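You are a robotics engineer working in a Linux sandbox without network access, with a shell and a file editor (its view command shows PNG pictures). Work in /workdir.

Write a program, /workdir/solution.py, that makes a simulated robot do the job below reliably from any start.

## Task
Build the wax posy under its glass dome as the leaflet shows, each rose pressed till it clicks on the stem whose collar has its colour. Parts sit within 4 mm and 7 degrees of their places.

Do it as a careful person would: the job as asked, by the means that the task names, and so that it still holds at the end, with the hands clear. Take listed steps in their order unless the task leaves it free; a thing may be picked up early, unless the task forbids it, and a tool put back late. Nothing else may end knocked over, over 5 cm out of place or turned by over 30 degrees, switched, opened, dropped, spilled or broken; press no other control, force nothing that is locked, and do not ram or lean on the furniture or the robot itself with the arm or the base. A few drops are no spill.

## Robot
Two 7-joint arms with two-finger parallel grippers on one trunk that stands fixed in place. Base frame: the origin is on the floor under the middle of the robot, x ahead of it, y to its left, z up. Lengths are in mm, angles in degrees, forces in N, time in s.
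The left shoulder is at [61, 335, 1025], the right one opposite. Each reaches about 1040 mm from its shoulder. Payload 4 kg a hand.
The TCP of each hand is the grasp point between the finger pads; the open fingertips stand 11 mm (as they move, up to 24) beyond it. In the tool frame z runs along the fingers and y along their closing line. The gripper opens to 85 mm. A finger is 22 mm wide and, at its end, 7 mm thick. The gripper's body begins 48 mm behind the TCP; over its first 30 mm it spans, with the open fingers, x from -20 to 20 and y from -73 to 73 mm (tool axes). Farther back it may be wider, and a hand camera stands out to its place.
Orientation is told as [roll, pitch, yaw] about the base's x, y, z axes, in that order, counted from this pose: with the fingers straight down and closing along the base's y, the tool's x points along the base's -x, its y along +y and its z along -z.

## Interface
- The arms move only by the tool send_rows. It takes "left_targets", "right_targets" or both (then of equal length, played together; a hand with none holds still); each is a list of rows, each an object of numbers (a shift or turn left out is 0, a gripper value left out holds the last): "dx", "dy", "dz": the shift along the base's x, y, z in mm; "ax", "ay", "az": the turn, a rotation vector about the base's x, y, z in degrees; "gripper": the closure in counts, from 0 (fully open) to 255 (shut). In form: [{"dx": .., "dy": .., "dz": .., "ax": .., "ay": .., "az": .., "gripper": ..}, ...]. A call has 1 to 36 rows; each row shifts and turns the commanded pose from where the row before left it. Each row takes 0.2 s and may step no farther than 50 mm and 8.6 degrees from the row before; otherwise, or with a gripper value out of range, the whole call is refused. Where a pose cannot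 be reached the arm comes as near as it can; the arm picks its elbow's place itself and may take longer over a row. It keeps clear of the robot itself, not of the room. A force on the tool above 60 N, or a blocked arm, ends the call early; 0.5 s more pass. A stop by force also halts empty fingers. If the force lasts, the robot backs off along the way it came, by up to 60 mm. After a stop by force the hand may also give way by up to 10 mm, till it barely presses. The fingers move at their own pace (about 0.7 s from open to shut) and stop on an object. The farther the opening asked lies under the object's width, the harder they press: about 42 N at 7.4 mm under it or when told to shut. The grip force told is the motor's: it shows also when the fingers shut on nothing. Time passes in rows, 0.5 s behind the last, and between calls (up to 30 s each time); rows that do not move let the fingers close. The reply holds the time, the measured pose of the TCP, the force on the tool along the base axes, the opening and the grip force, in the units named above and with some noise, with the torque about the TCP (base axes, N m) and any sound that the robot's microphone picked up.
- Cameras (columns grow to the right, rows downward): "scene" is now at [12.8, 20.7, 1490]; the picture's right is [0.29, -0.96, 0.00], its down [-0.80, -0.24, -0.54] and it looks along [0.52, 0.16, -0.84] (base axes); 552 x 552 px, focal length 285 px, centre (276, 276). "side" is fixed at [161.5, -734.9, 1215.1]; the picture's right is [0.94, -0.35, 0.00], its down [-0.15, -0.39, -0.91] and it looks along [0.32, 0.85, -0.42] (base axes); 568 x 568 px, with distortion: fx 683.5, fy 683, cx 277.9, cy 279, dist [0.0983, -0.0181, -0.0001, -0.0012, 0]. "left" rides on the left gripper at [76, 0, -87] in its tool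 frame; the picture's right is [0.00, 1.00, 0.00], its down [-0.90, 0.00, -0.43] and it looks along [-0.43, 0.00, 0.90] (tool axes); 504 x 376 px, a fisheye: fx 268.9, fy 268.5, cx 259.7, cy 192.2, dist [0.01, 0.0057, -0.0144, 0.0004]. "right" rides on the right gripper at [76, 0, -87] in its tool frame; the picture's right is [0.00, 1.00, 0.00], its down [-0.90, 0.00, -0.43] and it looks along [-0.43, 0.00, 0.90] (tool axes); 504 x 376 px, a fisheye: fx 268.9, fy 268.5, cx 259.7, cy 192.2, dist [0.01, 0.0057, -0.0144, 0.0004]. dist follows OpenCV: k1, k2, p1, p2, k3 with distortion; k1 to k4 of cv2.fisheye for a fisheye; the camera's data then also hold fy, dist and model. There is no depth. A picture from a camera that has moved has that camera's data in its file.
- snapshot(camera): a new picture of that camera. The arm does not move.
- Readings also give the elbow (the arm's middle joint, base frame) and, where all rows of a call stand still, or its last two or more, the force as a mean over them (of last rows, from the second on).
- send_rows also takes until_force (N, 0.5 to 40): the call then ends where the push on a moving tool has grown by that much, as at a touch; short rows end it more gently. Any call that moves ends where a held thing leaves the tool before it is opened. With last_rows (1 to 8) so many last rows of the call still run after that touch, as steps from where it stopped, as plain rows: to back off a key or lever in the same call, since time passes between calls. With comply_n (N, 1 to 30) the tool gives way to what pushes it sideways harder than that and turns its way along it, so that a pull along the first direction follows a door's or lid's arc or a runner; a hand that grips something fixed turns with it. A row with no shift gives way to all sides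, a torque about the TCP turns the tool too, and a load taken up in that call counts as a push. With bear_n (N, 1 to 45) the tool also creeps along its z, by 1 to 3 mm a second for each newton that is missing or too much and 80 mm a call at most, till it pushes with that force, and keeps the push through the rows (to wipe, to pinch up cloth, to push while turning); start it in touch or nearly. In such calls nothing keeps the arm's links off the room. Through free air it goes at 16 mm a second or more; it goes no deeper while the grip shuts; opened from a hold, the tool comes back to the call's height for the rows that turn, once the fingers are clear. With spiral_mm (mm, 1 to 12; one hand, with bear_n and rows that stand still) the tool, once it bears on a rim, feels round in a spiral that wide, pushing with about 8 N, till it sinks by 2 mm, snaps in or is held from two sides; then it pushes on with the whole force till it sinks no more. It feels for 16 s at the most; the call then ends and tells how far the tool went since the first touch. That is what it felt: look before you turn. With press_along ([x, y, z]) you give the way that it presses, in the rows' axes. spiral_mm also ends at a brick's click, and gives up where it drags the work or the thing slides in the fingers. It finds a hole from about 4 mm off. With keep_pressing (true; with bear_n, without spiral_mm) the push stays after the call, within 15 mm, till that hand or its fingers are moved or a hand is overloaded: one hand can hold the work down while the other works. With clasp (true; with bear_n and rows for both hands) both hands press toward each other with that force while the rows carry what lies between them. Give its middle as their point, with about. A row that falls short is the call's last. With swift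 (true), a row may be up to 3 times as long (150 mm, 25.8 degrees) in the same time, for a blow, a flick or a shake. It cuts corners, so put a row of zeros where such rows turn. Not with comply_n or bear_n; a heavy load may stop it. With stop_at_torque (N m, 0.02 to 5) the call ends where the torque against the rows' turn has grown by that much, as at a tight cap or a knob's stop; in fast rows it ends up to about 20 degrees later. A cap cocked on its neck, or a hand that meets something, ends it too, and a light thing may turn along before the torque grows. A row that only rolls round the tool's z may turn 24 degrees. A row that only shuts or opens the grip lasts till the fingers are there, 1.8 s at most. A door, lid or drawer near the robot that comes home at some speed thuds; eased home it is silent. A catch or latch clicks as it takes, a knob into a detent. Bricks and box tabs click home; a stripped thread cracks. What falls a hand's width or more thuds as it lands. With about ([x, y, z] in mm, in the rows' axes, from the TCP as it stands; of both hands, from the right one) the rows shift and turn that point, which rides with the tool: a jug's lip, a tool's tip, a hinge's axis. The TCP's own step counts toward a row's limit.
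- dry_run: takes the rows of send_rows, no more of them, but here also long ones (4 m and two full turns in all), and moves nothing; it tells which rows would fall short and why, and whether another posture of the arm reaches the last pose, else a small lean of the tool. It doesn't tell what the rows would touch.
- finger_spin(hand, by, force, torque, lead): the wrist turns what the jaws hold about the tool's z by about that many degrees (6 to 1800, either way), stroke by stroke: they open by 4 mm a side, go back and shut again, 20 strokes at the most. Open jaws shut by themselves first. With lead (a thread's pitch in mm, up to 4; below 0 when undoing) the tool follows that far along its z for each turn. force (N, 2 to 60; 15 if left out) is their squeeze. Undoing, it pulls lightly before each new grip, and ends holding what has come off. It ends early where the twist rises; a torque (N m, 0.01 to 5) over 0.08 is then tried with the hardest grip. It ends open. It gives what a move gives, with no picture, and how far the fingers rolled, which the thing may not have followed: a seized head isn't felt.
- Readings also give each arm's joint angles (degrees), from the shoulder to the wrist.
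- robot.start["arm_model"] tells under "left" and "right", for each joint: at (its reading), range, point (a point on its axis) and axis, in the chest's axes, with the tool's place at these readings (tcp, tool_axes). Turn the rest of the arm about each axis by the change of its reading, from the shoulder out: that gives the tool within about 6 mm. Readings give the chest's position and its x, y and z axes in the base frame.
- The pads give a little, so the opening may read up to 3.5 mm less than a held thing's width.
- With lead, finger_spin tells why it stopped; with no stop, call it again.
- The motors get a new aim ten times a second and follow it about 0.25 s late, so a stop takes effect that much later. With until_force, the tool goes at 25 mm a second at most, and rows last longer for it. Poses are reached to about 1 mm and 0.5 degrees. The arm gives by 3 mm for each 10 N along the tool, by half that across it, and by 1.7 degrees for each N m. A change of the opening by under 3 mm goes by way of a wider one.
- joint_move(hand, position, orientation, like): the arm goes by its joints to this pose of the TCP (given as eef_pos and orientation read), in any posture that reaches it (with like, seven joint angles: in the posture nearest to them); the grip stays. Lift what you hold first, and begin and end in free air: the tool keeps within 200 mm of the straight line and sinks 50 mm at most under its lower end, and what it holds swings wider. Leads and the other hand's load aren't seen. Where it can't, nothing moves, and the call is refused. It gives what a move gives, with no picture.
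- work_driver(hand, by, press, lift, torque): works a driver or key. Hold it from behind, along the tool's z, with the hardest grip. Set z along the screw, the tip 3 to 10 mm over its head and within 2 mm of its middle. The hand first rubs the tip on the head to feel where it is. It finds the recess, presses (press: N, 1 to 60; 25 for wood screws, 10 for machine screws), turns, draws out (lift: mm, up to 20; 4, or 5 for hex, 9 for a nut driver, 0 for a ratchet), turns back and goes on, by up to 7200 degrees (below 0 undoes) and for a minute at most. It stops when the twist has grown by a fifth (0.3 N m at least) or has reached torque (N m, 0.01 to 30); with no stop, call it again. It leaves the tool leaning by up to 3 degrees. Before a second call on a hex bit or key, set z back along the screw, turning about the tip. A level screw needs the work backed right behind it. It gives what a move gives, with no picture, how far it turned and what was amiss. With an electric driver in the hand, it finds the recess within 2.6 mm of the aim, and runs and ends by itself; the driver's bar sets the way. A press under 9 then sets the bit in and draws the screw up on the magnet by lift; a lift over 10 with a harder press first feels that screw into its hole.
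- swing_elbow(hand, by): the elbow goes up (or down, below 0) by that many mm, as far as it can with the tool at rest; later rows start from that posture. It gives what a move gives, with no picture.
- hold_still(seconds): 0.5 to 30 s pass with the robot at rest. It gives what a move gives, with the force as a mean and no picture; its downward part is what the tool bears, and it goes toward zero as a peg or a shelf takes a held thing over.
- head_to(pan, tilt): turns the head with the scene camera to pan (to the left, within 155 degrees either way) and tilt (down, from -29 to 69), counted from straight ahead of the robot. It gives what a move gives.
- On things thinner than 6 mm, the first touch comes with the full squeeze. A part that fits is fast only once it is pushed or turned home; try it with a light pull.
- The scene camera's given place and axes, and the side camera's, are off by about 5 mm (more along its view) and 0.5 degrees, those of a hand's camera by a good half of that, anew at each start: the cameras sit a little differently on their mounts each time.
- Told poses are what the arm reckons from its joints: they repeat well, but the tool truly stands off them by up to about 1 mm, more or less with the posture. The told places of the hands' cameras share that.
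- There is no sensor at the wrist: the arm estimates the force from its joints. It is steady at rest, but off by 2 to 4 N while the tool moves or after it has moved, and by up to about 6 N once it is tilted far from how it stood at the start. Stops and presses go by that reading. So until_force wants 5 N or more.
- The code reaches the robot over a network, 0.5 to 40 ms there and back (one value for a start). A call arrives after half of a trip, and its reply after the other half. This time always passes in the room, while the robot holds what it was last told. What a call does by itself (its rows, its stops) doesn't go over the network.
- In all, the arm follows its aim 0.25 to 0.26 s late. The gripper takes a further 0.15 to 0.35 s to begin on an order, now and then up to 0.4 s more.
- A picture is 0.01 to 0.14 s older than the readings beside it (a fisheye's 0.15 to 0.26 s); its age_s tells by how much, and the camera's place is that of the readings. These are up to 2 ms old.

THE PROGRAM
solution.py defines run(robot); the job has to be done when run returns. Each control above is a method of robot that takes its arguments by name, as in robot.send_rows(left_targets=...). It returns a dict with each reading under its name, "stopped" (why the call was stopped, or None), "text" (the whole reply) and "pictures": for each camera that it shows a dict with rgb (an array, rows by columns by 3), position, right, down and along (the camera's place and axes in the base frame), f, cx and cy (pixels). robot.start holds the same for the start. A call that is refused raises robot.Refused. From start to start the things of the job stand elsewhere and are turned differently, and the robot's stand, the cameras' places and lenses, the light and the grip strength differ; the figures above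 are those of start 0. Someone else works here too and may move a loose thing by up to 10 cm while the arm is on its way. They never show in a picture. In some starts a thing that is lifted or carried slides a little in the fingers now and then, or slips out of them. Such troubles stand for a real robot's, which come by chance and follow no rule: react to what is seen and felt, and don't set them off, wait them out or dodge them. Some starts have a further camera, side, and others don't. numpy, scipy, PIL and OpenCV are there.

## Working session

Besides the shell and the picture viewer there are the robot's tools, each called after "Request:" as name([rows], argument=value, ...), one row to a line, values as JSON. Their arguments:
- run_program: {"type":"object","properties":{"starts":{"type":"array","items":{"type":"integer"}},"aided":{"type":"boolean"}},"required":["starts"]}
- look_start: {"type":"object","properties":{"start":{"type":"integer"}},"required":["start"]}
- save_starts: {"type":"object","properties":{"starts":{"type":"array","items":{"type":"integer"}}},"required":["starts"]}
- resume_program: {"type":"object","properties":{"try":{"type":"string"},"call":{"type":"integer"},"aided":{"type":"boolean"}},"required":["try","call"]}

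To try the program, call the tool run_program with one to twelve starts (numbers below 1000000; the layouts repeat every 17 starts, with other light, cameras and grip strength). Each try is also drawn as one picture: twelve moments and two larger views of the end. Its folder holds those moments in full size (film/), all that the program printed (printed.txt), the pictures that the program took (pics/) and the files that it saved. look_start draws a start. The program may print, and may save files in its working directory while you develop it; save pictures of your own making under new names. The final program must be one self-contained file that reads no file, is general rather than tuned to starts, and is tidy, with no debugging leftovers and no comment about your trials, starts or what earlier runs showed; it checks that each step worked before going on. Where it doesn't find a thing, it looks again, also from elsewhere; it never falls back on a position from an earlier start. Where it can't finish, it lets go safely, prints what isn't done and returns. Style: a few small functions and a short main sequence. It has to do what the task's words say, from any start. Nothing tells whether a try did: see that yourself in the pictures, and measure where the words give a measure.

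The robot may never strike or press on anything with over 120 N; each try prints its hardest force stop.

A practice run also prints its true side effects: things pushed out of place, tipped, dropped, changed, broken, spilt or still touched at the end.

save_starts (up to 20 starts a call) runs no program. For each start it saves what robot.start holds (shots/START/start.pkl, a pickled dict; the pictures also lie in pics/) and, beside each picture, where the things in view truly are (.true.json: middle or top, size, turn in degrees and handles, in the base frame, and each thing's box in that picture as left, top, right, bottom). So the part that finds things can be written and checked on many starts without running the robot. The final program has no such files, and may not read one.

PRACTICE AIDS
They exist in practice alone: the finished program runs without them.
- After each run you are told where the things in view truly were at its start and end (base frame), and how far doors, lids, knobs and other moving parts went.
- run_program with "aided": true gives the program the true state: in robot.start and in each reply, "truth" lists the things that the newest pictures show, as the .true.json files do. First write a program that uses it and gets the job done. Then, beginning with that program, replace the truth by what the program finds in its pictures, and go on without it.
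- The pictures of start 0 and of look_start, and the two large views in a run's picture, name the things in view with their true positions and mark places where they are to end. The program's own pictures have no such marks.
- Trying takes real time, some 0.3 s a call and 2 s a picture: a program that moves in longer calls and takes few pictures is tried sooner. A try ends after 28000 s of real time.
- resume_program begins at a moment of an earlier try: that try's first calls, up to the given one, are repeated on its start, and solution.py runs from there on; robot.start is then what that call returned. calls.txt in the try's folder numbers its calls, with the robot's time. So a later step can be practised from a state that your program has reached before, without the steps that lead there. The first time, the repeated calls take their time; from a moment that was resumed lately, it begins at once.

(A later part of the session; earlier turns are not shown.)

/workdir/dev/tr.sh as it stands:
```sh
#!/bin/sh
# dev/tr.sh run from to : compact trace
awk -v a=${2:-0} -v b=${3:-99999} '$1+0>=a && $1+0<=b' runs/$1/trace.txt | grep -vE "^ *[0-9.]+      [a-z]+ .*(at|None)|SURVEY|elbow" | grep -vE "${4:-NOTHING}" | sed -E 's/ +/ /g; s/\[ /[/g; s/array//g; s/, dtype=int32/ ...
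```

Request:
run_program(starts=[518937,864684,277641,723212,57952,174913,126294,414377,522753,967712,274878,424377], aided=true)

```text
start 518937: the program ran to its end; ended at 770 s after 707 calls; force stops 0; side effects: none; picture: runs/027_start518937/film.png
truly, at the start (base frame, mm): green stem holder middle [343.0, 193.0, 756.0], turned -85.0 degrees; short stem middle [460.0, -85.0, 771.0], turned -90.0 degrees; medium stem middle [460.0, -165.0, 777.0], turned -90.0 degrees; long stem middle [460.0, -125.0, 784.0], turned -90.0 degrees; tall stem middle [460.0, -205.0, 798.0], turned -90.0 degrees; wax leaf middle [415.0, 175.0, 743.0], turned 115.0 degrees; wax leaf middle [486.0, 184.0, 743.0], turned -20.0 degrees; wax leaf middle [633.0, -220.0, 743.0], turned 1.0 degrees; glass dome middle [473.0, 384.0, 831.0], turned -143.0 degrees; yellow wax rose middle [286.0, -120.0, 755.0], turned 161.0 degrees; red wax rose middle [375.0, -62.0, 757.0], turned 85.0 degrees; pink wax rose middle [351.0, -246.0, 757.0], turned -122.0 degrees; white wax rose middle [312.0, 68.0, 757.0], turned -93.0 degrees; leaflet middle [629.0, 57.0, 888.0], turned -89.0 degrees; walnut base middle [450.0, 50.0, 753.0], turned -90.0 degrees; stem rest middle [460.0, -145.0, 752.0], turned -90.0 degrees
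truly, at the end (base frame, mm): green stem holder middle [449.0, 50.0, 774.0], turned -90.0 degrees; short stem middle [435.0, 25.0, 785.0], turned -179.0 degrees; medium stem middle [435.0, 75.0, 791.0], turned 120.0 degrees; long stem middle [478.0, 51.0, 798.0], turned -105.0 degrees; tall stem middle [449.0, 51.0, 812.0], turned -89.0 degrees; wax leaf middle [409.0, 50.0, 787.0], turned 90.0 degrees; wax leaf middle [469.0, 85.0, 787.0], turned -30.0 degrees; wax leaf middle [469.0, 16.0, 787.0], turned -150.0 degrees; glass dome middle [450.0, 50.0, 849.0], turned -143.0 degrees; yellow wax rose middle [435.0, 25.0, 815.0], turned 33.0 degrees; red wax rose middle [435.0, 75.0, 828.0], turned -50.0 degrees; pink wax rose middle [478.0, 51.0, 841.0], turned 149.0 degrees; white wax rose middle [449.0, 52.0, 870.0], turned 177.0 degrees; brass wick pin middle [520.0, 567.0, 807.0], turned -90.0 degrees; black centring cap middle [425.0, 545.0, 748.0], turned -99.0 degrees; red collar middle [330.0, 570.0, 747.0], turned -76.0 degrees
The posy stands under its dome.
t=770

start 864684: the program ran to its end; ended at 1718 s after 1466 calls; force stops 0; side effects: none; picture: runs/027_start864684/film.png
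truly, at the start (base frame, mm): green stem holder middle [297.0, 162.0, 756.0], turned 55.0 degrees; short stem middle [461.0, -126.0, 771.0], turned -95.0 degrees; medium stem middle [455.0, -206.0, 777.0], turned -95.0 degrees; long stem middle [458.0, -166.0, 784.0], turned -95.0 degrees; tall stem middle [452.0, -246.0, 798.0], turned -95.0 degrees; wax leaf middle [417.0, -323.0, 743.0], turned -87.0 degrees; wax leaf middle [302.0, 69.0, 743.0], turned 68.0 degrees; wax leaf middle [515.0, -127.0, 748.0], turned 86.0 degrees; glass dome middle [459.0, 285.0, 831.0], turned -99.0 degrees; yellow wax rose middle [275.0, -206.0, 757.0], turned -18.0 degrees; red wax rose middle [341.0, -297.0, 757.0], turned 114.0 degrees; pink wax rose middle [305.0, -111.0, 757.0], turned -88.0 degrees; white wax rose middle [313.0, -35.0, 757.0], turned 49.0 degrees; leaflet middle [635.0, -22.0, 888.0], turned -92.0 degrees; leaf rest middle [531.0, -194.0, 751.0], turned -89.0 degrees; stem rest middle [457.0, -186.0, 752.0], turned -95.0 degrees
truly, at the end (base frame, mm): green stem holder middle [449.0, 0.0, 774.0], turned 37.0 degrees; short stem middle [438.0, -27.0, 785.0], turned -95.0 degrees; medium stem middle [431.0, 23.0, 791.0], turned 137.0 degrees; long stem middle [479.0, 3.0, 798.0], turned -100.0 degrees; tall stem middle [449.0, 0.0, 812.0], turned -117.0 degrees; wax leaf middle [465.0, 36.0, 787.0], turned -23.0 degrees; wax leaf middle [410.0, -6.0, 787.0], turned 97.0 degrees; wax leaf middle [473.0, -32.0, 787.0], turned -143.0 degrees; glass dome middle [451.0, 0.0, 849.0], turned -99.0 degrees; yellow wax rose middle [438.0, -27.0, 815.0], turned 27.0 degrees; red wax rose middle [431.0, 22.0, 828.0], turned -147.0 degrees; pink wax rose middle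 [481.0, 2.0, 841.0], turned 168.0 degrees; white wax rose middle [449.0, 0.0, 870.0], turned 19.0 degrees; brass wick pin middle [520.0, 517.0, 807.0], turned -90.0 degrees; black centring cap middle [425.0, 495.0, 748.0], turned -99.0 degrees; red collar middle [330.0, 520.0, 747.0], turned -76.0 degrees
Looking round again, as the holder is no longer held.
Looking round again, as the leaf is no longer held.
Looking round again, as the leaf is no longer held.
Looking round again, as the yellow stem is no longer held.
Looking round again, as the white stem is no longer held.
Looking round again, as the red rose is no longer held.
The posy stands under its dome.
t=1718

start 277641: the program ran to its end; ended at 1231 s after 1141 calls; force stops 0; side effects: none; picture: runs/027_start277641/film.png
truly, at the start (base frame, mm): green stem holder middle [441.0, 55.0, 756.0], turned 170.0 degrees; short stem middle [600.0, -121.0, 771.0], turned -98.0 degrees; medium stem middle [588.0, -200.0, 777.0], turned -98.0 degrees; long stem middle [594.0, -161.0, 784.0], turned -98.0 degrees; tall stem middle [582.0, -240.0, 798.0], turned -98.0 degrees; wax leaf middle [479.0, -82.0, 743.0], turned 131.0 degrees; wax leaf middle [620.0, 152.0, 743.0], turned 80.0 degrees; wax leaf middle [550.0, 129.0, 743.0], turned 117.0 degrees; glass dome middle [585.0, 293.0, 831.0], turned 98.0 degrees; yellow wax rose middle [615.0, -317.0, 757.0], turned -58.0 degrees; red wax rose middle [507.0, -288.0, 757.0], turned 111.0 degrees; pink wax rose middle [431.0, -224.0, 767.0], turned 12.0 degrees; white wax rose middle [434.0, -76.0, 757.0], turned 22.0 degrees; rose rest middle [481.0, -187.0, 749.0], turned -93.0 degrees; walnut base middle [600.0, 0.0, 753.0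], turned -90.0 degrees; stem rest middle [591.0, -180.0, 752.0], turned -98.0 degrees
truly, at the end (base frame, mm): green stem holder middle [600.0, -1.0, 774.0], turned 151.0 degrees; short stem middle [586.0, -26.0, 785.0], turned -97.0 degrees; medium stem middle [584.0, 25.0, 792.0], turned 83.0 degrees; long stem middle [627.0, 0.0, 798.0], turned 58.0 degrees; tall stem middle [600.0, 0.0, 812.0], turned -95.0 degrees; wax leaf middle [560.0, -2.0, 787.0], turned 91.0 degrees; wax leaf middle [620.0, -35.0, 787.0], turned -149.0 degrees; wax leaf middle [619.0, 34.0, 787.0], turned -29.0 degrees; glass dome middle [601.0, 1.0, 849.0], turned 23.0 degrees; yellow wax rose middle [586.0, -26.0, 815.0], turned -161.0 degrees; red wax rose middle [583.0, 27.0, 828.0], turned 162.0 degrees; pink wax rose middle [625.0, 0.0, 841.0], turned 87.0 degrees; white wax rose middle [600.0, 0.0, 870.0], turned 67.0 degrees; red collar middle [480.0, 520.0, 747.0], turned -76.0 degrees; black centring cap middle [575.0, 495.0, 748.0], turned -99.0 degrees; mould foot middle [600.0, 640.0, 754.0], turned -90.0 degrees
Looking round again, as the pink stem is no longer held.
Looking round again, as the right arm was stopped: stopped in row 9 (right hand): the held thing left the tool; the commanded pose is now the measured one.
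Looking round again, as the yellow rose is no longer held.
The posy stands under its dome.
t=1231

start 723212: the program ran to its end; ended at 1011 s after 914 calls; force stops 0; side effects: none; picture: runs/027_start723212/film.png
truly, at the start (base frame, mm): green stem holder middle [322.0, 308.0, 756.0], turned -82.0 degrees; short stem middle [410.0, -35.0, 771.0], turned -90.0 degrees; medium stem middle [410.0, -115.0, 777.0], turned -90.0 degrees; long stem middle [410.0, -75.0, 784.0], turned -90.0 degrees; tall stem middle [410.0, -155.0, 798.0], turned -90.0 degrees; wax leaf middle [339.0, 228.0, 743.0], turned -69.0 degrees; wax leaf middle [334.0, -229.0, 743.0], turned -86.0 degrees; wax leaf middle [469.0, -184.0, 743.0], turned 51.0 degrees; glass dome middle [480.0, 405.0, 831.0], turned -30.0 degrees; yellow wax rose middle [258.0, 181.0, 757.0], turned 107.0 degrees; red wax rose middle [246.0, 38.0, 757.0], turned 12.0 degrees; pink wax rose middle [243.0, -206.0, 757.0], turned 120.0 degrees; white wax rose middle [296.0, -139.0, 767.0], turned 11.0 degrees; leaflet middle [573.0, 79.0, 888.0], turned -90.0 degrees; leaf rest middle [475.0, -85.0, 751.0], turned -90.0 degrees; stem rest middle [410.0, -95.0, 752.0], turned -90.0 degrees
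truly, at the end (base frame, mm): green stem holder middle [399.0, 100.0, 774.0], turned -89.0 degrees; short stem middle [385.0, 74.0, 785.0], turned -120.0 degrees; medium stem middle [384.0, 126.0, 792.0], turned 135.0 degrees; long stem middle [428.0, 101.0, 798.0], turned -101.0 degrees; tall stem middle [399.0, 101.0, 812.0], turned -72.0 degrees; wax leaf middle [418.0, 135.0, 787.0], turned -29.0 degrees; wax leaf middle [419.0, 66.0, 787.0], turned -149.0 degrees; wax leaf middle [359.0, 99.0, 787.0], turned 91.0 degrees; glass dome middle [401.0, 100.0, 849.0], turned -30.0 degrees; yellow wax rose middle [384.0, 72.0, 815.0], turned 51.0 degrees; red wax rose middle [385.0, 128.0, 828.0], turned -167.0 degrees; pink wax rose middle [428.0, 101.0, 841.0], turned -61.0 degrees; white wax rose middle [398.0, 102.0, 870.0], turned 42.0 degrees; brass wick pin middle [470.0, 617.0, 807.0], turned -90.0 degrees; black centring cap middle [375.0, 595.0, 748.0], turned -99.0 degrees; pin block middle [470.0, 615.0, 753.0], turned -90.0 degrees
Looking round again, as the pink stem is no longer held.
The posy stands under its dome.
t=1011

start 57952: the program ran to its end; ended at 1143 s after 1058 calls; force stops 0; side effects: none; picture: runs/027_start57952/film.png
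truly, at the start (base frame, mm): green stem holder middle [360.0, 304.0, 756.0], turned -5.0 degrees; short stem middle [516.0, -101.0, 771.0], turned -89.0 degrees; medium stem middle [518.0, -181.0, 777.0], turned -89.0 degrees; long stem middle [517.0, -141.0, 784.0], turned -89.0 degrees; tall stem middle [518.0, -221.0, 798.0], turned -89.0 degrees; wax leaf middle [514.0, 203.0, 743.0], turned 111.0 degrees; wax leaf middle [485.0, -257.0, 743.0], turned -5.0 degrees; wax leaf middle [440.0, -277.0, 743.0], turned -156.0 degrees; glass dome middle [520.0, 343.0, 831.0], turned -167.0 degrees; yellow wax rose middle [358.0, -29.0, 757.0], turned 172.0 degrees; red wax rose middle [364.0, -249.0, 757.0], turned -132.0 degrees; pink wax rose middle [328.0, -89.0, 755.0], turned 21.0 degrees; white wax rose middle [361.0, 91.0, 757.0], turned -171.0 degrees; stem rest middle [517.0, -161.0, 752.0], turned -89.0 degrees; leaf rest middle [575.0, -135.0, 751.0], turned -90.0 degrees; rose rest middle [400.0, -140.0, 749.0], turned -90.0 degrees
truly, at the end (base frame, mm): green stem holder middle [499.0, 49.0, 774.0], turned 31.0 degrees; short stem middle [485.0, 24.0, 785.0], turned -37.0 degrees; medium stem middle [485.0, 74.0, 791.0], turned 107.0 degrees; long stem middle [529.0, 51.0, 798.0], turned -104.0 degrees; tall stem middle [500.0, 50.0, 812.0], turned -84.0 degrees; wax leaf middle [460.0, 49.0, 787.0], turned 91.0 degrees; wax leaf middle [518.0, 84.0, 787.0], turned -29.0 degrees; wax leaf middle [520.0, 15.0, 787.0], turned -149.0 degrees; glass dome middle [501.0, 50.0, 849.0], turned -167.0 degrees; yellow wax rose middle [485.0, 24.0, 815.0], turned 126.0 degrees; red wax rose middle [485.0, 74.0, 828.0], turned 17.0 degrees; pink wax rose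 middle [530.0, 54.0, 841.0], turned -139.0 degrees; white wax rose middle [500.0, 50.0, 870.0], turned 167.0 degrees; red collar middle [380.0, 570.0, 747.0], turned -76.0 degrees; brass wick pin middle [570.0, 567.0, 807.0], turned -90.0 degrees; black centring cap middle [475.0, 545.0, 748.0], turned -99.0 degrees
Looking round again, as the right arm was stopped: stopped in row 7 (right hand): the held thing left the tool; the commanded pose is now the measured one.
Looking round again, as the white rose is no longer held.
The posy stands under its dome.
t=1143

start 174913: the program ran to its end; ended at 877 s after 807 calls; force stops 0; side effects: none; picture: runs/027_start174913/film.png
truly, at the start (base frame, mm): green stem holder middle [296.0, 169.0, 756.0], turned -112.0 degrees; short stem middle [459.0, -21.0, 771.0], turned -90.0 degrees; medium stem middle [459.0, -101.0, 777.0], turned -90.0 degrees; long stem middle [459.0, -61.0, 784.0], turned -90.0 degrees; tall stem middle [459.0, -141.0, 798.0], turned -90.0 degrees; wax leaf middle [614.0, -176.0, 743.0], turned -28.0 degrees; wax leaf middle [298.0, -172.0, 743.0], turned 12.0 degrees; wax leaf middle [334.0, -186.0, 743.0], turned 94.0 degrees; glass dome middle [400.0, 353.0, 831.0], turned 123.0 degrees; yellow wax rose middle [499.0, -200.0, 757.0], turned -104.0 degrees; red wax rose middle [334.0, 13.0, 757.0], turned -61.0 degrees; pink wax rose middle [344.0, -129.0, 767.0], turned 18.0 degrees; white wax rose middle [368.0, -63.0, 767.0], turned 138.0 degrees; leaflet middle [634.0, 70.0, 888.0], turned -90.0 degrees; walnut base middle [450.0, 100.0, 753.0], turned -90.0 degrees; stem rest middle [459.0, -81.0, 752.0], turned -90.0 degrees
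truly, at the end (base frame, mm): green stem holder middle [450.0, 101.0, 774.0], turned 150.0 degrees; short stem middle [435.0, 76.0, 785.0], turned -119.0 degrees; medium stem middle [436.0, 125.0, 792.0], turned 121.0 degrees; long stem middle [479.0, 101.0, 798.0], turned -106.0 degrees; tall stem middle [449.0, 102.0, 812.0], turned -88.0 degrees; wax leaf middle [410.0, 101.0, 787.0], turned 90.0 degrees; wax leaf middle [470.0, 67.0, 787.0], turned -150.0 degrees; wax leaf middle [470.0, 135.0, 787.0], turned -30.0 degrees; glass dome middle [450.0, 101.0, 849.0], turned 122.0 degrees; yellow wax rose middle [435.0, 76.0, 815.0], turned -120.0 degrees; red wax rose middle [437.0, 123.0, 828.0], turned 88.0 degrees; pink wax rose middle [479.0, 101.0, 841.0], turned 78.0 degrees; white wax rose middle [449.0, 103.0, 870.0], turned -177.0 degrees; brass wick pin middle [520.0, 617.0, 807.0], turned -90.0 degrees; black centring cap middle [425.0, 595.0, 748.0], turned -99.0 degrees; red collar middle [330.0, 620.0, 747.0], turned -76.0 degrees
The posy stands under its dome.
t=876

start 126294: the program ran to its end; ended at 1442 s after 1213 calls; force stops 0; side effects: none; picture: runs/027_start126294/film.png
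truly, at the start (base frame, mm): green stem holder middle [309.0, 73.0, 756.0], turned 164.0 degrees; short stem middle [460.0, -67.0, 771.0], turned -91.0 degrees; medium stem middle [459.0, -147.0, 777.0], turned -91.0 degrees; long stem middle [460.0, -107.0, 784.0], turned -91.0 degrees; tall stem middle [458.0, -187.0, 798.0], turned -91.0 degrees; wax leaf middle [414.0, -246.0, 743.0], turned 17.0 degrees; wax leaf middle [417.0, 215.0, 743.0], turned 20.0 degrees; wax leaf middle [528.0, -27.0, 743.0], turned -8.0 degrees; glass dome middle [430.0, 387.0, 831.0], turned -145.0 degrees; yellow wax rose middle [632.0, -254.0, 757.0], turned -63.0 degrees; red wax rose middle [317.0, -23.0, 757.0], turned 163.0 degrees; pink wax rose middle [330.0, -249.0, 757.0], turned -52.0 degrees; white wax rose middle [490.0, 260.0, 757.0], turned -36.0 degrees; leaf rest middle [525.0, -135.0, 751.0], turned -90.0 degrees; stem rest middle [459.0, -127.0, 752.0], turned -91.0 degrees; rose rest middle [350.0, -140.0, 749.0], turned -90.0 degrees
truly, at the end (base frame, mm): green stem holder middle [443.0, 51.0, 774.0], turned 150.0 degrees; short stem middle [429.0, 25.0, 785.0], turned -119.0 degrees; medium stem middle [427.0, 76.0, 792.0], turned 121.0 degrees; long stem middle [472.0, 51.0, 798.0], turned -168.0 degrees; tall stem middle [444.0, 50.0, 812.0], turned -47.0 degrees; wax leaf middle [403.0, 51.0, 787.0], turned 90.0 degrees; wax leaf middle [464.0, 17.0, 787.0], turned -150.0 degrees; wax leaf middle [463.0, 85.0, 787.0], turned -30.0 degrees; glass dome middle [442.0, 50.0, 849.0], turned -145.0 degrees; yellow wax rose middle [429.0, 25.0, 815.0], turned -33.0 degrees; red wax rose middle [425.0, 76.0, 828.0], turned -47.0 degrees; pink wax rose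 middle [472.0, 51.0, 841.0], turned -143.0 degrees; white wax rose middle [444.0, 49.0, 870.0], turned -96.0 degrees; brass wick pin middle [520.0, 567.0, 807.0], turned -90.0 degrees; black centring cap middle [425.0, 545.0, 748.0], turned -99.0 degrees; red collar middle [330.0, 570.0, 747.0], turned -76.0 degrees
Looking round again, as the leaf is no longer held.
Looking round again, as the pink stem is no longer held.
Looking round again, as the pink stem was missed three times.
The posy stands under its dome.
t=1442

start 414377: the program ran to its end; ended at 2183 s after 2161 calls; force stops 0; side effects: none; picture: runs/027_start414377/film.png
truly, at the start (base frame, mm): green stem holder middle [419.0, 199.0, 756.0], turned -180.0 degrees; short stem middle [560.0, -85.0, 771.0], turned -90.0 degrees; medium stem middle [560.0, -165.0, 777.0], turned -90.0 degrees; long stem middle [560.0, -125.0, 784.0], turned -90.0 degrees; tall stem middle [560.0, -205.0, 798.0], turned -90.0 degrees; wax leaf middle [611.0, -275.0, 743.0], turned -132.0 degrees; wax leaf middle [643.0, -228.0, 743.0], turned 21.0 degrees; wax leaf middle [431.0, 93.0, 743.0], turned -15.0 degrees; glass dome middle [570.0, 217.0, 831.0], turned 164.0 degrees; yellow wax rose middle [454.0, -274.0, 757.0], turned 13.0 degrees; red wax rose middle [459.0, -190.0, 767.0], turned 50.0 degrees; pink wax rose middle [418.0, -34.0, 757.0], turned -164.0 degrees; white wax rose middle [377.0, -159.0, 757.0], turned 8.0 degrees; walnut base middle [550.0, 50.0, 753.0], turned -90.0 degrees; rose rest middle [459.0, -172.0, 749.0], turned -98.0 degrees; stem rest middle [560.0, -145.0, 752.0], turned -90.0 degrees
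truly, at the end (base frame, mm): green stem holder middle [550.0, 50.0, 774.0], turned 137.0 degrees; short stem middle [640.0, 355.0, 748.0], turned 17.0 degrees; medium stem middle [541.0, 78.0, 791.0], turned 107.0 degrees; long stem middle [578.0, 44.0, 798.0], turned -132.0 degrees; tall stem middle [550.0, 51.0, 812.0], turned -125.0 degrees; wax leaf middle [561.0, 12.0, 787.0], turned -163.0 degrees; wax leaf middle [511.0, 59.0, 787.0], turned 77.0 degrees; wax leaf middle [577.0, 80.0, 787.0], turned -43.0 degrees; glass dome middle [569.0, 225.0, 831.0], turned 161.0 degrees; yellow wax rose middle [639.0, 384.0, 757.0], turned 173.0 degrees; red wax rose middle [459.0, -190.0, 767.0], turned 50.0 degrees; pink wax rose middle [418.0, -34.0, 757.0], turned -164.0 degrees; white wax rose middle [377.0, -159.0, 757.0], turned 8.0 degrees; walnut base middle [550.0, 50.0, 753.0], turned -90.0 degrees; leaflet middle [739.0, 38.0, 888.0], turned -91.0 degrees; red collar middle [430.0, 570.0, 747.0], turned -76.0 degrees
Looking round again, as the leaf is no longer held.
Looking round again, as the yellow rose is no longer held.
Looking round again, as the yellow rose does not go in.
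Looking round again, as the yellow rose does not go in.
Looking round again, as the yellow rose does not go in.
Looking round again, as the yellow rose is not found.
Looking round again, as the yellow rose is not found.
ABORTED
t=2183

start 522753: the program ran to its end; ended at 1002 s after 886 calls; force stops 0; side effects: none; picture: runs/027_start522753/film.png
truly, at the start (base frame, mm): green stem holder middle [446.0, 239.0, 756.0], turned 47.0 degrees; short stem middle [614.0, -62.0, 771.0], turned -90.0 degrees; medium stem middle [614.0, -142.0, 777.0], turned -90.0 degrees; long stem middle [614.0, -102.0, 784.0], turned -90.0 degrees; tall stem middle [615.0, -182.0, 798.0], turned -90.0 degrees; wax leaf middle [470.0, 35.0, 743.0], turned 117.0 degrees; wax leaf middle [478.0, 141.0, 743.0], turned -11.0 degrees; wax leaf middle [809.0, -287.0, 740.0], turned -174.0 degrees; glass dome middle [629.0, 332.0, 831.0], turned -142.0 degrees; yellow wax rose middle [464.0, -110.0, 767.0], turned 133.0 degrees; red wax rose middle [535.0, -249.0, 757.0], turned -126.0 degrees; pink wax rose middle [601.0, -262.0, 757.0], turned 174.0 degrees; white wax rose middle [679.0, -256.0, 757.0], turned -69.0 degrees; walnut base middle [600.0, 50.0, 753.0], turned -90.0 degrees; rose rest middle [518.0, -132.0, 749.0], turned -92.0 degrees; leaflet middle [782.0, 18.0, 888.0], turned -91.0 degrees
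truly, at the end (base frame, mm): green stem holder middle [600.0, 49.0, 774.0], turned 29.0 degrees; short stem middle [584.0, 25.0, 785.0], turned -76.0 degrees; medium stem middle [585.0, 75.0, 791.0], turned 73.0 degrees; long stem middle [629.0, 49.0, 798.0], turned -105.0 degrees; tall stem middle [599.0, 50.0, 812.0], turned -45.0 degrees; wax leaf middle [619.0, 15.0, 787.0], turned -151.0 degrees; wax leaf middle [620.0, 84.0, 787.0], turned -31.0 degrees; wax leaf middle [560.0, 50.0, 787.0], turned 89.0 degrees; glass dome middle [601.0, 50.0, 849.0], turned 159.0 degrees; yellow wax rose middle [583.0, 27.0, 815.0], turned -146.0 degrees; red wax rose middle [585.0, 75.0, 828.0], turned -81.0 degrees; pink wax rose middle [629.0, 49.0, 841.0], turned -125.0 degrees; white wax rose middle [599.0, 50.0, 870.0], turned -23.0 degrees; red collar middle [480.0, 570.0, 747.0], turned -76.0 degrees; black centring cap middle [575.0, 545.0, 748.0], turned -99.0 degrees; brass wick pin middle [670.0, 567.0, 807.0], turned -90.0 degrees
Looking round again, as the pink stem is no longer held.
Looking round again, as the yellow rose is no longer held.
The posy stands under its dome.
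t=1002

start 967712: the program ran to its end; ended at 1159 s after 1034 calls; force stops 0; side effects: none; picture: runs/027_start967712/film.png
truly, at the start (base frame, mm): green stem holder middle [372.0, 193.0, 756.0], turned -99.0 degrees; short stem middle [464.0, -64.0, 771.0], turned -97.0 degrees; medium stem middle [454.0, -143.0, 777.0], turned -97.0 degrees; long stem middle [459.0, -104.0, 784.0], turned -97.0 degrees; tall stem middle [449.0, -183.0, 798.0], turned -97.0 degrees; wax leaf middle [486.0, -256.0, 743.0], turned 74.0 degrees; wax leaf middle [648.0, -267.0, 743.0], turned -118.0 degrees; wax leaf middle [392.0, -212.0, 743.0], turned 7.0 degrees; glass dome middle [455.0, 348.0, 831.0], turned -127.0 degrees; yellow wax rose middle [298.0, -244.0, 757.0], turned 100.0 degrees; red wax rose middle [332.0, -27.0, 757.0], turned 130.0 degrees; pink wax rose middle [333.0, -171.0, 767.0], turned 85.0 degrees; white wax rose middle [317.0, 48.0, 757.0], turned -129.0 degrees; leaflet middle [639.0, 3.0, 888.0], turned -91.0 degrees; walnut base middle [450.0, 50.0, 753.0], turned -90.0 degrees; stem rest middle [456.0, -124.0, 752.0], turned -97.0 degrees
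truly, at the end (base frame, mm): green stem holder middle [450.0, 50.0, 774.0], turned 148.0 degrees; short stem middle [435.0, 25.0, 785.0], turned -129.0 degrees; medium stem middle [437.0, 75.0, 791.0], turned -114.0 degrees; long stem middle [481.0, 49.0, 798.0], turned -68.0 degrees; tall stem middle [450.0, 50.0, 812.0], turned -83.0 degrees; wax leaf middle [469.0, 14.0, 787.0], turned -152.0 degrees; wax leaf middle [471.0, 83.0, 787.0], turned -32.0 degrees; wax leaf middle [410.0, 51.0, 787.0], turned 88.0 degrees; glass dome middle [449.0, 51.0, 849.0], turned -127.0 degrees; yellow wax rose middle [435.0, 25.0, 815.0], turned -103.0 degrees; red wax rose middle [437.0, 75.0, 828.0], turned -79.0 degrees; pink wax rose middle [483.0, 49.0, 841.0], turned 159.0 degrees; white wax rose middle [450.0, 52.0, 870.0], turned -114.0 degrees; brass wick pin middle [520.0, 567.0, 807.0], turned -90.0 degrees; black centring cap middle [425.0, 545.0, 748.0], turned -99.0 degrees; red collar middle [330.0, 570.0, 747.0], turned -76.0 degrees
Looking round again, as the holder is no longer held.
Looking round again, as the right arm was stopped: stopped in row 22 (right hand): the held thing left the tool; the commanded pose is now the measured one.
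Looking round again, as the yellow rose is no longer held.
The posy stands under its dome.
t=1158

start 274878: the program ran to its end; ended at 1095 s after 978 calls; force stops 0; side effects: none; picture: runs/027_start274878/film.png
truly, at the start (base frame, mm): green stem holder middle [323.0, 362.0, 756.0], turned 96.0 degrees; short stem middle [470.0, -16.0, 771.0], turned -90.0 degrees; medium stem middle [470.0, -96.0, 777.0], turned -90.0 degrees; long stem middle [470.0, -56.0, 784.0], turned -90.0 degrees; tall stem middle [470.0, -136.0, 798.0], turned -90.0 degrees; wax leaf middle [316.0, 248.0, 743.0], turned 44.0 degrees; wax leaf middle [372.0, 18.0, 743.0], turned 15.0 degrees; wax leaf middle [505.0, -190.0, 743.0], turned 36.0 degrees; glass dome middle [464.0, 315.0, 831.0], turned -100.0 degrees; yellow wax rose middle [381.0, -187.0, 757.0], turned 43.0 degrees; red wax rose middle [285.0, -204.0, 757.0], turned 50.0 degrees; pink wax rose middle [377.0, -87.0, 767.0], turned 60.0 degrees; white wax rose middle [309.0, 29.0, 757.0], turned 118.0 degrees; leaf rest middle [525.0, -85.0, 751.0], turned -90.0 degrees; stem rest middle [470.0, -76.0, 752.0], turned -90.0 degrees; leaflet middle [635.0, 94.0, 888.0], turned -90.0 degrees
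truly, at the end (base frame, mm): green stem holder middle [450.0, 100.0, 774.0], turned 28.0 degrees; short stem middle [435.0, 75.0, 785.0], turned -120.0 degrees; medium stem middle [436.0, 125.0, 791.0], turned -120.0 degrees; long stem middle [479.0, 99.0, 798.0], turned -61.0 degrees; tall stem middle [450.0, 100.0, 812.0], turned -75.0 degrees; wax leaf middle [411.0, 101.0, 787.0], turned 88.0 degrees; wax leaf middle [469.0, 65.0, 787.0], turned -152.0 degrees; wax leaf middle [471.0, 133.0, 787.0], turned -32.0 degrees; glass dome middle [450.0, 99.0, 849.0], turned -101.0 degrees; yellow wax rose middle [435.0, 75.0, 815.0], turned -91.0 degrees; red wax rose middle [437.0, 125.0, 828.0], turned 99.0 degrees; pink wax rose middle [479.0, 99.0, 841.0], turned 164.0 degrees; white wax rose middle [450.0, 100.0, 870.0], turned 43.0 degrees; brass wick pin middle [520.0, 617.0, 807.0], turned -90.0 degrees; black centring cap middle [425.0, 595.0, 748.0], turned -99.0 degrees; red collar middle [330.0, 620.0, 747.0], turned -76.0 degrees
Looking round again, as the red rose is no longer held.
The posy stands under its dome.
t=1095

start 424377: the program ran to its end; ended at 1005 s after 876 calls; force stops 0; side effects: none; picture: runs/027_start424377/film.png
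truly, at the start (base frame, mm): green stem holder middle [329.0, 318.0, 756.0], turned 56.0 degrees; short stem middle [456.0, -70.0, 771.0], turned -95.0 degrees; medium stem middle [449.0, -149.0, 777.0], turned -95.0 degrees; long stem middle [452.0, -109.0, 784.0], turned -95.0 degrees; tall stem middle [446.0, -189.0, 798.0], turned -95.0 degrees; wax leaf middle [533.0, -234.0, 743.0], turned 120.0 degrees; wax leaf middle [431.0, -257.0, 743.0], turned -145.0 degrees; wax leaf middle [509.0, -108.0, 748.0], turned 95.0 degrees; glass dome middle [478.0, 236.0, 831.0], turned -96.0 degrees; yellow wax rose middle [342.0, -272.0, 757.0], turned -20.0 degrees; red wax rose middle [330.0, 154.0, 757.0], turned 149.0 degrees; pink wax rose middle [488.0, -264.0, 757.0], turned -105.0 degrees; white wax rose middle [329.0, 54.0, 757.0], turned 146.0 degrees; leaflet middle [630.0, 59.0, 888.0], turned -90.0 degrees; walnut base middle [450.0, 50.0, 753.0], turned -90.0 degrees; stem rest middle [451.0, -129.0, 752.0], turned -95.0 degrees
truly, at the end (base frame, mm): green stem holder middle [450.0, 50.0, 774.0], turned 26.0 degrees; short stem middle [434.0, 25.0, 785.0], turned -112.0 degrees; medium stem middle [438.0, 76.0, 791.0], turned -129.0 degrees; long stem middle [478.0, 49.0, 798.0], turned -67.0 degrees; tall stem middle [450.0, 50.0, 812.0], turned -84.0 degrees; wax leaf middle [467.0, 14.0, 787.0], turned -154.0 degrees; wax leaf middle [472.0, 82.0, 787.0], turned -34.0 degrees; wax leaf middle [410.0, 52.0, 787.0], turned 86.0 degrees; glass dome middle [451.0, 51.0, 849.0], turned -99.0 degrees; yellow wax rose middle [434.0, 26.0, 815.0], turned 161.0 degrees; red wax rose middle [438.0, 76.0, 828.0], turned -31.0 degrees; pink wax rose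 middle [477.0, 50.0, 841.0], turned 135.0 degrees; white wax rose middle [451.0, 50.0, 870.0], turned 130.0 degrees; black centring cap middle [425.0, 545.0, 748.0], turned -99.0 degrees; red collar middle [330.0, 570.0, 747.0], turned -76.0 degrees; pin block middle [520.0, 565.0, 753.0], turned -90.0 degrees
Looking round again, as the leaf is no longer held.
The posy stands under its dome.
t=1005
```

```bash
cd /workdir; W=185 dev/tr.sh 027_start414377 640 1150 'look|still True|SURVEY|elbow|^ *[0-9.]* *(red|pink|white) rose|dome' | cut -c1-185 | head -70
```

```text
 642.2 refresh holder share 0.64 presence 0.89 moved [-0.1 -0.3 0.5] at [549.9 49.7 773.2] tilt 0 yaw 0 ERR [-0.1 -0.3 -0.8] tt 0 yaw 150.0
 648.9 feel left 0.4 of 13 xy [0.2 0.3] steps [2.2 2.2 2.7 2.3 2.3 3.1] Fz [2 2 3]
 649.8 slid False share 0.65 [-0.2 0. -0.3] [0.6 -2.9 -0.3] at [579.2 50.1 797.6] tilt 0 ERR [0.2 0.1 -0.4] tt 2 yaw -120.0
 652.7 refresh holder share 0.61 presence 0.89 moved [-0. 0. -0.2] at [549.8 49.8 773.1] tilt 0 yaw 1 ERR [-0.2 0.8 -0.9] tt 0 yaw 150.0
 652.7 refresh pink stem share 0.65 presence 0.72 moved [-0. 0.1 0. ] at [579.7 51.1 797.1] tilt 2 ERR [-0.3 0.1 -0.9] tt 3 yaw -120.0
 652.7 PLAN 10 white stem right direct cost 0.3 [561.7 -211. 852.9 -255. 19.3 5.2] open 23 lean 20 cpu 0.3
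 665.4 take True opening 9.7 F [-1.5, 1.2, 3.0]
 672.5 refresh holder share 0.61 presence 0.91 moved [0.5 0.4 -0.9] at [550.3 50.2 772.2] tilt 0 yaw 1 ERR [0.3 1.2 -1.8] tt 0 yaw 150.0
 672.5 hold share 0.78 moved [-0. 0.1 0.9] [0.4 -0.6 -0.4] at [549.7 50.6 960.7] tilt 1 ERR [-0.3 -0.4 -0.3] tt 0 yaw -104.0
 675.1 refresh holder share 0.65 presence 0.94 moved [-0.1 -0.5 0.8] at [550.2 49.7 773. ] tilt 0 yaw 2 ERR [0.2 0.7 -1. ] tt 0 yaw 150.0
 686.8 feel left 0.7 of 26 xy [0.4 0.1] steps [2.1 2.8 2.6 2.4 2.3 2.4 2.3 2.4 3.6 2.1 2.2 1.2 0.1] Fz [2 4 8]
 687.7 slid False share 0.58 [-0.2 -0.2 -0.5] [-0.5 -0.5 0.2] at [550.9 49.7 812.2] tilt 1 ERR [0.9 -0.3 0.2] tt 1 yaw -104.0
 690.7 refresh holder share 0.62 presence 0.91 moved [0. 0.1 0.3] at [550.2 49.8 773.3] tilt 0 yaw 1 ERR [0.2 -0.2 -0.7] tt 0 yaw 150.0
 690.7 refresh white stem share 0.62 presence 0.74 moved [0.4 0.1 -0. ] at [550.2 49.7 811.8] tilt 0 ERR [0.2 0.7 -0.2] tt 0 yaw -104.0
 690.7 PLAN 11 yellow rose right direct cost 0.4 [456.8 -278.7 777.7 -240. 17.3 10. ] open 51 lean 20 cpu 0.3
 704.6 take True opening 38.3 F [0.1, 0.4, 2.7]
 710.1 INJECT carry yellow rose [537. 19.4 894. -255.3 19.3 5.1]
 712.5 MISHAP the yellow rose is no longer held send<send<grip (([536.9, 19.4, 894.2, -255.3, 19.3, 5.1]), ([27, 42, 2, 76, -25, 60, -88]))
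 801.1 INSPECT yellow rose score 0.88 at [538. 26. 814.7] tilt 5 ERR [1. 0. -0.3] tt 2 yaw 5.0 cpu 1
 801.1 PLAN 12 yellow rose right direct cost 1.8 [537.6 21.4 834.8 -254.2 20.4 0.9] open 51 lean 20 cpu 0.3
 819.8 reply {'heard': 'snap'}
 819.8 take True opening 38.1 F [0.1, 1.2, 3.4]
 824.6 refresh holder share 0.65 presence 0.90 moved [-0.1 0.3 -0.5] at [550.1 50.1 772.8] tilt 0 yaw -0 ERR [0.1 1.1 -1.2] tt 0 yaw 150.0
 824.6 refresh yellow stem share 0.19 presence 0.00 moved [0. 0. 0.] at [535.3 25.3 783.8] tilt 1 ERR [4.3 -0.7 -61.2] tt 6 yaw -120.0
 824.6 hold share 0.78 moved [-1.2 1. 0.9] [-2.5 1. 1.7] at [533.6 26. 874.3] tilt 3 ERR [-0.4 -0. -0.7] tt 6 yaw -10.0
 826.5 refresh holder share 0.61 presence 0.88 moved [-0.2 0. 0.2] at [550. 50.1 773.1] tilt 0 yaw -0 ERR [-0. 1.1 -0.9] tt 0 yaw 150.0
 826.5 refresh yellow stem share 0.19 presence 0.00 moved [0. 0. 0.] at [535.4 25. 784.1] tilt 0 ERR [1.4 -1. -60.9] tt 4 yaw -119.0
 826.5 hold share 0.82 moved [-0.7 -0.1 1. ] [-0.6 0.4 0.4] at [535.5 26.3 874.1] tilt 1 ERR [-0.5 1.3 -0.9] tt 4 yaw -9.0
 828.6 refresh holder share 0.55 presence 0.88 moved [0. -0.1 0.1] at [550. 50. 773.1] tilt 0 yaw 0 ERR [-0. 1. -0.9] tt 0 yaw 150.0
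 828.6 refresh yellow stem share 0.19 presence 0.00 moved [0. 0. 0.] at [535.4 24.8 784.1] tilt 0 ERR [0.4 0.8 -36.9] tt 3 yaw -119.0
 836.5 feel left -1.1 of 8 xy [0.7 0.1] steps [3.1 2.2 2.5 2.7 1.4 0.3 0.1 0.3] Fz [8 10 15]
 843.0 feel left 2.1 of 8 xy [0.1 0.1] steps [0.2 0.3 0.1] Fz [7 10 13]
 849.7 feel left -0.7 of 8 xy [0. 0.1] steps [0.3 0.5 0.1] Fz [7 10 13]
 852.4 refresh holder share 0.65 presence 0.84 moved [-0.1 0.1 -0.2] at [549.9 50.1 772.9] tilt 0 yaw 0 ERR [-0.1 0.1 -1.1] tt 0 yaw 150.0
 852.4 refresh yellow stem share 0.17 presence 0.00 moved [0. 0. 0.] at [535.4 24.9 783.9] tilt 0 ERR [-0.6 -0.1 -61.1] tt 1 yaw -119.0
 852.4 hold share 0.82 moved [-0.2 -0.5 0.9] [0.3 0.5 -0.2] at [536.2 26. 873.5] tilt 1 ERR [-0.8 1. -1.5] tt 1 yaw -9.0
 854.4 refresh holder share 0.62 presence 0.90 moved [-0.3 -0.4 0.5] at [549.6 49.7 773.5] tilt 0 yaw -0 ERR [-0.4 -0.3 -0.5] tt 0 yaw 150.0
 854.4 refresh yellow stem share 0.21 presence 0.00 moved [0. 0. 0.] at [535. 24.5 784.5] tilt 0 ERR [-0. 0.5 -37.5] tt 2 yaw -119.0
 862.3 feel left -1.8 of 8 xy [0.6 1.1] steps [3. 2.2 2.8 2.6 2.1 0.3 0.2 0.1] Fz [8 11 14]
 865.2 refresh holder share 0.67 presence 0.91 moved [-0.3 0.2 -0.4] at [549.3 49.9 773. ] tilt 0 yaw -4 ERR [0.3 0.9 -1. ] tt 0 yaw 146.0
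 865.2 refresh yellow stem share 0.17 presence 0.00 moved [0. 0. 0.] at [532.9 25.8 784. ] tilt 0 ERR [-2.1 2.8 -62. ] tt 2 yaw -119.0
 865.2 hold share 0.81 moved [-0.1 0.3 0.1] [-0.6 0. 0.4] at [535.3 24. 874.2] tilt 1 ERR [-0.7 1. -1.8] tt 2 yaw -9.0
 867.3 refresh holder share 0.60 presence 0.91 moved [0. -0.1 0.3] at [549.3 49.7 773.4] tilt 0 yaw -4 ERR [0.3 0.7 -0.6] tt 0 yaw 146.0
 867.3 refresh yellow stem share 0.15 presence 0.00 moved [0. 0. 0.] at [532.9 25.7 784.4] tilt 0 ERR [0.9 0.7 -37.6] tt 2 yaw -119.0
 875.2 feel left -1.8 of 8 xy [0.1 0.3] steps [3.6 1.5 2.5 2. 2.3 0.3 0.2 0.2] Fz [8 11 15]
 878.1 refresh holder share 0.61 presence 0.92 moved [0.3 -0.1 -0.2] at [549.6 49.6 773.2] tilt 0 yaw -4 ERR [-0.4 0.6 -0.8] tt 0 yaw 145.0
 878.1 refresh yellow stem share 0.23 presence 0.00 moved [0. 0. 0.] at [533.2 25.6 784.2] tilt 0 ERR [0.2 0.6 -61.8] tt 2 yaw -119.0
 878.1 hold share 0.84 moved [-0.2 -0.2 0.2] [-0.1 -0.3 0.1] at [533.4 26.2 874.2] tilt 0 ERR [-0.6 1.2 -1.8] tt 2 yaw -9.0
 880.1 refresh holder share 0.62 presence 0.91 moved [0.3 -0. 0.1] at [549.8 49.6 773.3] tilt 0 yaw -4 ERR [-0.2 0.6 -0.7] tt 0 yaw 145.0
 880.1 refresh yellow stem share 0.28 presence 0.00 moved [0. 0. 0.] at [533.4 25.6 784.3] tilt 0 ERR [0.4 0.6 -37.7] tt 1 yaw -119.0
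 888.1 feel left -1.6 of 8 xy [0.2 -0.7] steps [2.5 2.2 2.5 2.2 2.3 0.4 0.1 0.1] Fz [8 11 13]
 890.8 refresh holder share 0.66 presence 0.94 moved [-0.6 0.9 -0.3] at [549.3 50.5 773. ] tilt 0 yaw -5 ERR [0.3 0.5 -1. ] tt 0 yaw 145.0
 890.8 refresh yellow stem share 0.21 presence 0.00 moved [0. 0. 0.] at [532.5 26.7 784. ] tilt 0 ERR [-0.5 1.7 -62. ] tt 1 yaw -119.0
 890.8 hold share 0.82 moved [-0.4 0.1 0.1] [-0. 1.1 0.2] at [533. 26.4 874.6] tilt 1 ERR [0. 2.4 -1.4] tt 1 yaw -9.0
 892.8 refresh holder share 0.61 presence 0.94 moved [0.1 -0.6 0.3] at [549.4 49.9 773.3] tilt 0 yaw -5 ERR [0.4 -0.1 -0.7] tt 0 yaw 145.0
 892.8 refresh yellow stem share 0.21 presence 0.00 moved [0. 0. 0.] at [532.6 26.2 784.3] tilt 0 ERR [-0.4 1.2 -37.7] tt 2 yaw -119.0
 900.7 feel left -1.5 of 8 xy [0.9 0.9] steps [3.2 2.4 2.5 2.1 2.3 0.5 0.1 0.2] Fz [6 9 14]
 903.5 refresh holder share 0.67 presence 0.91 moved [1.4 0.7 -0.2] at [550.8 50.6 773.1] tilt 0 yaw -4 ERR [-0.2 0.6 -0.9] tt 0 yaw 146.0
 903.5 refresh yellow stem share 0.20 presence 0.00 moved [0. 0. 0.] at [534.6 26.5 784.1] tilt 0 ERR [1.6 0.5 -61.9] tt 2 yaw -119.0
 903.5 hold share 0.81 moved [0.4 -0.2 0. ] [-0. -0.9 0. ] at [533.1 26.1 874.8] tilt 1 ERR [0.1 1.1 -1.2] tt 2 yaw -9.0
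 905.5 refresh holder share 0.66 presence 0.91 moved [-0. -0.1 -0.1] at [550.8 50.6 773.1] tilt 0 yaw -4 ERR [-0.2 0.6 -0.9] tt 0 yaw 146.0
 905.5 refresh yellow stem share 0.27 presence 0.00 moved [0. 0. 0.] at [534.6 26.5 784.1] tilt 0 ERR [0.6 0.5 -37.9] tt 2 yaw -119.0
 914.4 feel left -1.9 of 8 xy [0.6 0.7] steps [4.3 2. 2.9 2.3 2.1 0.3 0.1 0.1 0.3] Fz [11 14 18]
 917.3 refresh holder share 0.58 presence 0.93 moved [-1.5 -1. 0.1] at [549.3 49.6 773.1] tilt 0 yaw -6 ERR [0.3 0.6 -0.9] tt 0 yaw 144.0
 917.3 refresh yellow stem share 0.18 presence 0.00 moved [0. 0. 0.] at [532.3 26.1 784.1] tilt 0 ERR [-1.7 1.1 -61.9] tt 1 yaw -119.0
 917.3 hold share 0.83 moved [0. -0.1 -0.4] [-0.2 0.1 0.1] at [534.3 25.7 874.5] tilt 0 ERR [0.3 1.7 -1.5] tt 1 yaw -9.0
 919.3 refresh holder share 0.60 presence 0.94 moved [-0.3 0.2 0.2] at [549. 49.8 773.4] tilt 0 yaw -6 ERR [0. 0.8 -0.6] tt 0 yaw 144.0
 919.3 refresh yellow stem share 0.20 presence 0.00 moved [0. 0. 0.] at [532.1 26.3 784.4] tilt 0 ERR [0.1 1.3 -37.6] tt 1 yaw -119.0
 928.0 feel left -1.7 of 8 xy [0.9 2. ] steps [0.2 0.1 6.9 3.8 2.9 0.2 0.2 0.2 0.2] Fz [10 13 17]
 931.0 refresh holder share 0.61 presence 0.93 moved [0.6 -0.3 -0.4] at [549.6 49.5 772.9] tilt 0 yaw -6 ERR [-0.4 0.5 -1.1] tt 0 yaw 144.0
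```

```bash
cd /workdir; cat > dev/yaw.py <<'P'
import glob,re,sys
for f in sorted(sum((glob.glob('/workdir/runs/%s*/trace.txt'%a) for a in sys.argv[1:]),[])):
    out=[]; last=None; part=''
    for l in open(f):
        m=re.search(r'PLAN \d+ ([a-z ]+?) (left|right)',l)
        if m: part=m[1]
        if 'INJECT' in l: part+='!'
        m=re.search(r'^\s*([\d.]+) +refresh holder .* yaw (\S+) ERR .* yaw (\S+)',l)
        if m:
            y=round((float(m[3])-30+60)%120-60); e=round((float(m[2])+60)%120-60)
            if last is None or abs(y-last)>=2: out.append('%s:%s %d(%d)'%(m[1][:-2],part,y,e)); last=y
    print(f.split('/')[-2],'; '.join(out)[:200],'| end',y)
P
python3 dev/yaw.py 025 026 027
```

```text
025_start19 139:holder 0(0) | end -1
025_start21 145:holder 1(1) | end 0
025_start23 176:holder 0(1) | end 1
025_start24 147:holder 0(0) | end 1
025_start25 146:holder 0(0) | end 1
025_start26 143:holder 0(0) | end 0
025_start30 142:holder 0(0) | end 0
025_start33 128:holder 0(0) | end 0
025_start41 164:holder 1(0); 654:yellow stem -1(-1) | end 0
025_start45 134:holder 0(0) | end 0
025_start49 139:holder 0(0); 942:red rose 2(2) | end 2
025_start71 146:holder 1(1) | end 2
026_start284751 141:holder 0(0); 700:yellow stem -2(-2) | end -2
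026_start32480 143:holder 0(0) | end 0
026_start399605 141:holder 0(0); 609:pink rose -2(-2) | end -2
026_start590691 138:holder 0(0) | end 0
026_start694144 146:holder 1(1) | end 2
026_start726605 145:holder -1(-1) | end -1
026_start769408 141:holder 0(0) | end 0
026_start824490 144:holder 0(-1) | end -1
026_start826593 179:holder 1(1) | end 1
026_start886095 146:holder 0(0); 619:pink stem -2(-1) | end -2
026_start936422 132:holder 0(0) | end -1
026_start937709 146:holder 0(0); 585:red stem 2(2) | end 2
027_start126294 130:holder 0(0) | end 0
027_start174913 143:holder 0(0) | end 0
027_start274878 141:holder -1(0) | end -2
027_start277641 134:holder 0(0) | end 1
027_start414377 138:holder 0(0); 865:yellow rose -4(-4); 917:yellow rose -6(-6); 1188:yellow rose -9(-9); 1439:yellow rose -11(-11); 1529:yellow rose -13(-13) | end -13
027_start424377 146:holder -3(-3) | end -4
027_start518937 138:holder 0(0) | end 0
027_start522753 148:holder -1(0) | end -1
027_start57952 141:holder 0(0) | end 1
027_start723212 167:holder -1(0); 886:white rose 1(4) | end 1
027_start864684 233:holder 1(0); 737:leaf 6(6) | end 7
027_start967712 279:holder 0(0); 713:leaf -2(-1) | end -2
```

```bash
cd /workdir; W=170 dev/tr.sh 027_start126294 740 1200 'look|still True|SURVEY|elbow|^ *[0-9.]* *(red|pink|white|yellow) rose|dome|refresh|hold' | cut -c1-170 | head -40
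```

```text
 746.8 take True opening 9.6 F [0.9, -0.6, -0.6]
 750.2 INJECT carry pink stem [474.3 -1.1 985.7 -251.2 19. 6.2]
 752.5 MISHAP the pink stem is no longer held send<send<grip (([474.3, -1.1, 985.2, -251.2, 19. , 6.6]), ([52, 34, 42, 82, -43, 77, -73]))
 818.1 PLAN 11 white stem right direct cost 0.5 [455.3 -181.7 852.4 -75. -19.3 -5.2] open 23 lean 20 cpu 3.9
 846.6 take True opening 9.6 F [0.8, 0.2, 0.1]
 866.8 feel left -0.8 of 26 xy [-0.1 -0.1] steps [2.3 2.6 2.5 2.6 2.8 2.4 2.1 2.5 2.5 2.6 2.7 2.2] Fz [0 -1 -1]
 867.7 slid False share 0.56 [-0.2 0.1 -0. ] [0. -0.5 -0.3] at [449.9 49.7 811. ] tilt 0 ERR [0.9 -0.3 -2. ] tt 0 yaw -47.0
 870.7 PLAN 12 pink stem right ROUGH cost 23.6 [517.9 -9.9 765.6 -75. -14.5 -3.9] open 27 lean 74 cpu 8.4
 894.6 take False opening 26.8 F [2.3, -0.2, -2.4]
 910.9 INSPECT pink stem score 0.64 at [522.6 17.7 744.2] tilt 87 ERR [-0.4 -0.3 0.2] tt 87 yaw 171.0 cpu 1
 910.9 PLAN 13 pink stem right ROUGH cost 20.5 [521.8 -8.6 764.8 -60. 0. 0. ] open 28 lean 87 cpu 8.6
 935.8 take False opening 28.0 F [2.0, 1.7, -2.3]
 950.4 INSPECT pink stem score 0.66 at [523.7 19.2 744.2] tilt 87 ERR [-0.3 0.2 0.2] tt 87 yaw -175.0 cpu 1
 950.4 PLAN 14 pink stem right ROUGH cost 17.5 [525. 1.6 765.7 -60. -13. -7.5] open 21 lean 73 cpu 8.3
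 968.6 touch left 1.5
 975.8 take False opening 20.8 F [-0.9, 0.9, -2.8]
 975.8 MISHAP the pink stem was missed three times install_one (([525.2, 1.6, 835.3, -60.5, -13.2, -7.5]), ([49, 49, 12, 73, 6, 61, 75]))
1072.7 INSPECT pink stem score 0.73 at [529.4 21. 744.2] tilt 87 ERR [-0.6 0. 0.2] tt 87 yaw -2.0 cpu 1
1072.7 PLAN 15 pink stem right ROUGH cost 15.8 [530.3 24.3 765.1 -45. -10.6 -10.6] open 38 lean 76 cpu 9.1
1091.8 still False score 0.14/0.73 moved [0. 0. 0.] at [529.2 21.1 744.2] tilt 87 ERR [4.2 -69.9 0.2] tt 87 yaw 15.0
1091.8 take False opening 38.0 F [3.5, -0.6, -1.1]
1107.1 INSPECT pink stem score 0.67 at [524.5 91.6 744.2] tilt 87 ERR [-0.5 0.6 0.2] tt 87 yaw 15.0 cpu 2
1120.4 PLAN 16 pink stem left ROUGH cost 8.2 [519.4 113.3 766.9 105. -14.5 -3.9] open 22 lean 72 cpu 5.5
1135.8 take True opening 9.6 F [-0.9, 0.7, -0.8]
1153.1 feel left -0.7 of 13 xy [-0.1 -0.3] steps [1.9 2.1 3. 1.9 2.8 2.4 2.5 2.8 2.3 2.9] Fz [2 2 1]
1155.5 laid down [430.3 210.4 837.6 241.8 13. -7. ]
1174.0 INSPECT pink stem score 0.79 at [439.5 228.2 744.2] tilt 87 ERR [-0.5 0.2 0.2] tt 88 yaw 154.0 cpu 1
1174.0 PLAN 17 pink stem left direct cost 8.4 [425.1 200.5 763.5 242.7 38.2 -19.8] open 23 lean 44 cpu 0.1
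1193.0 touch left 1.8
1194.3 take True opening 9.6 F [-0.5, 2.6, 7.5]
```

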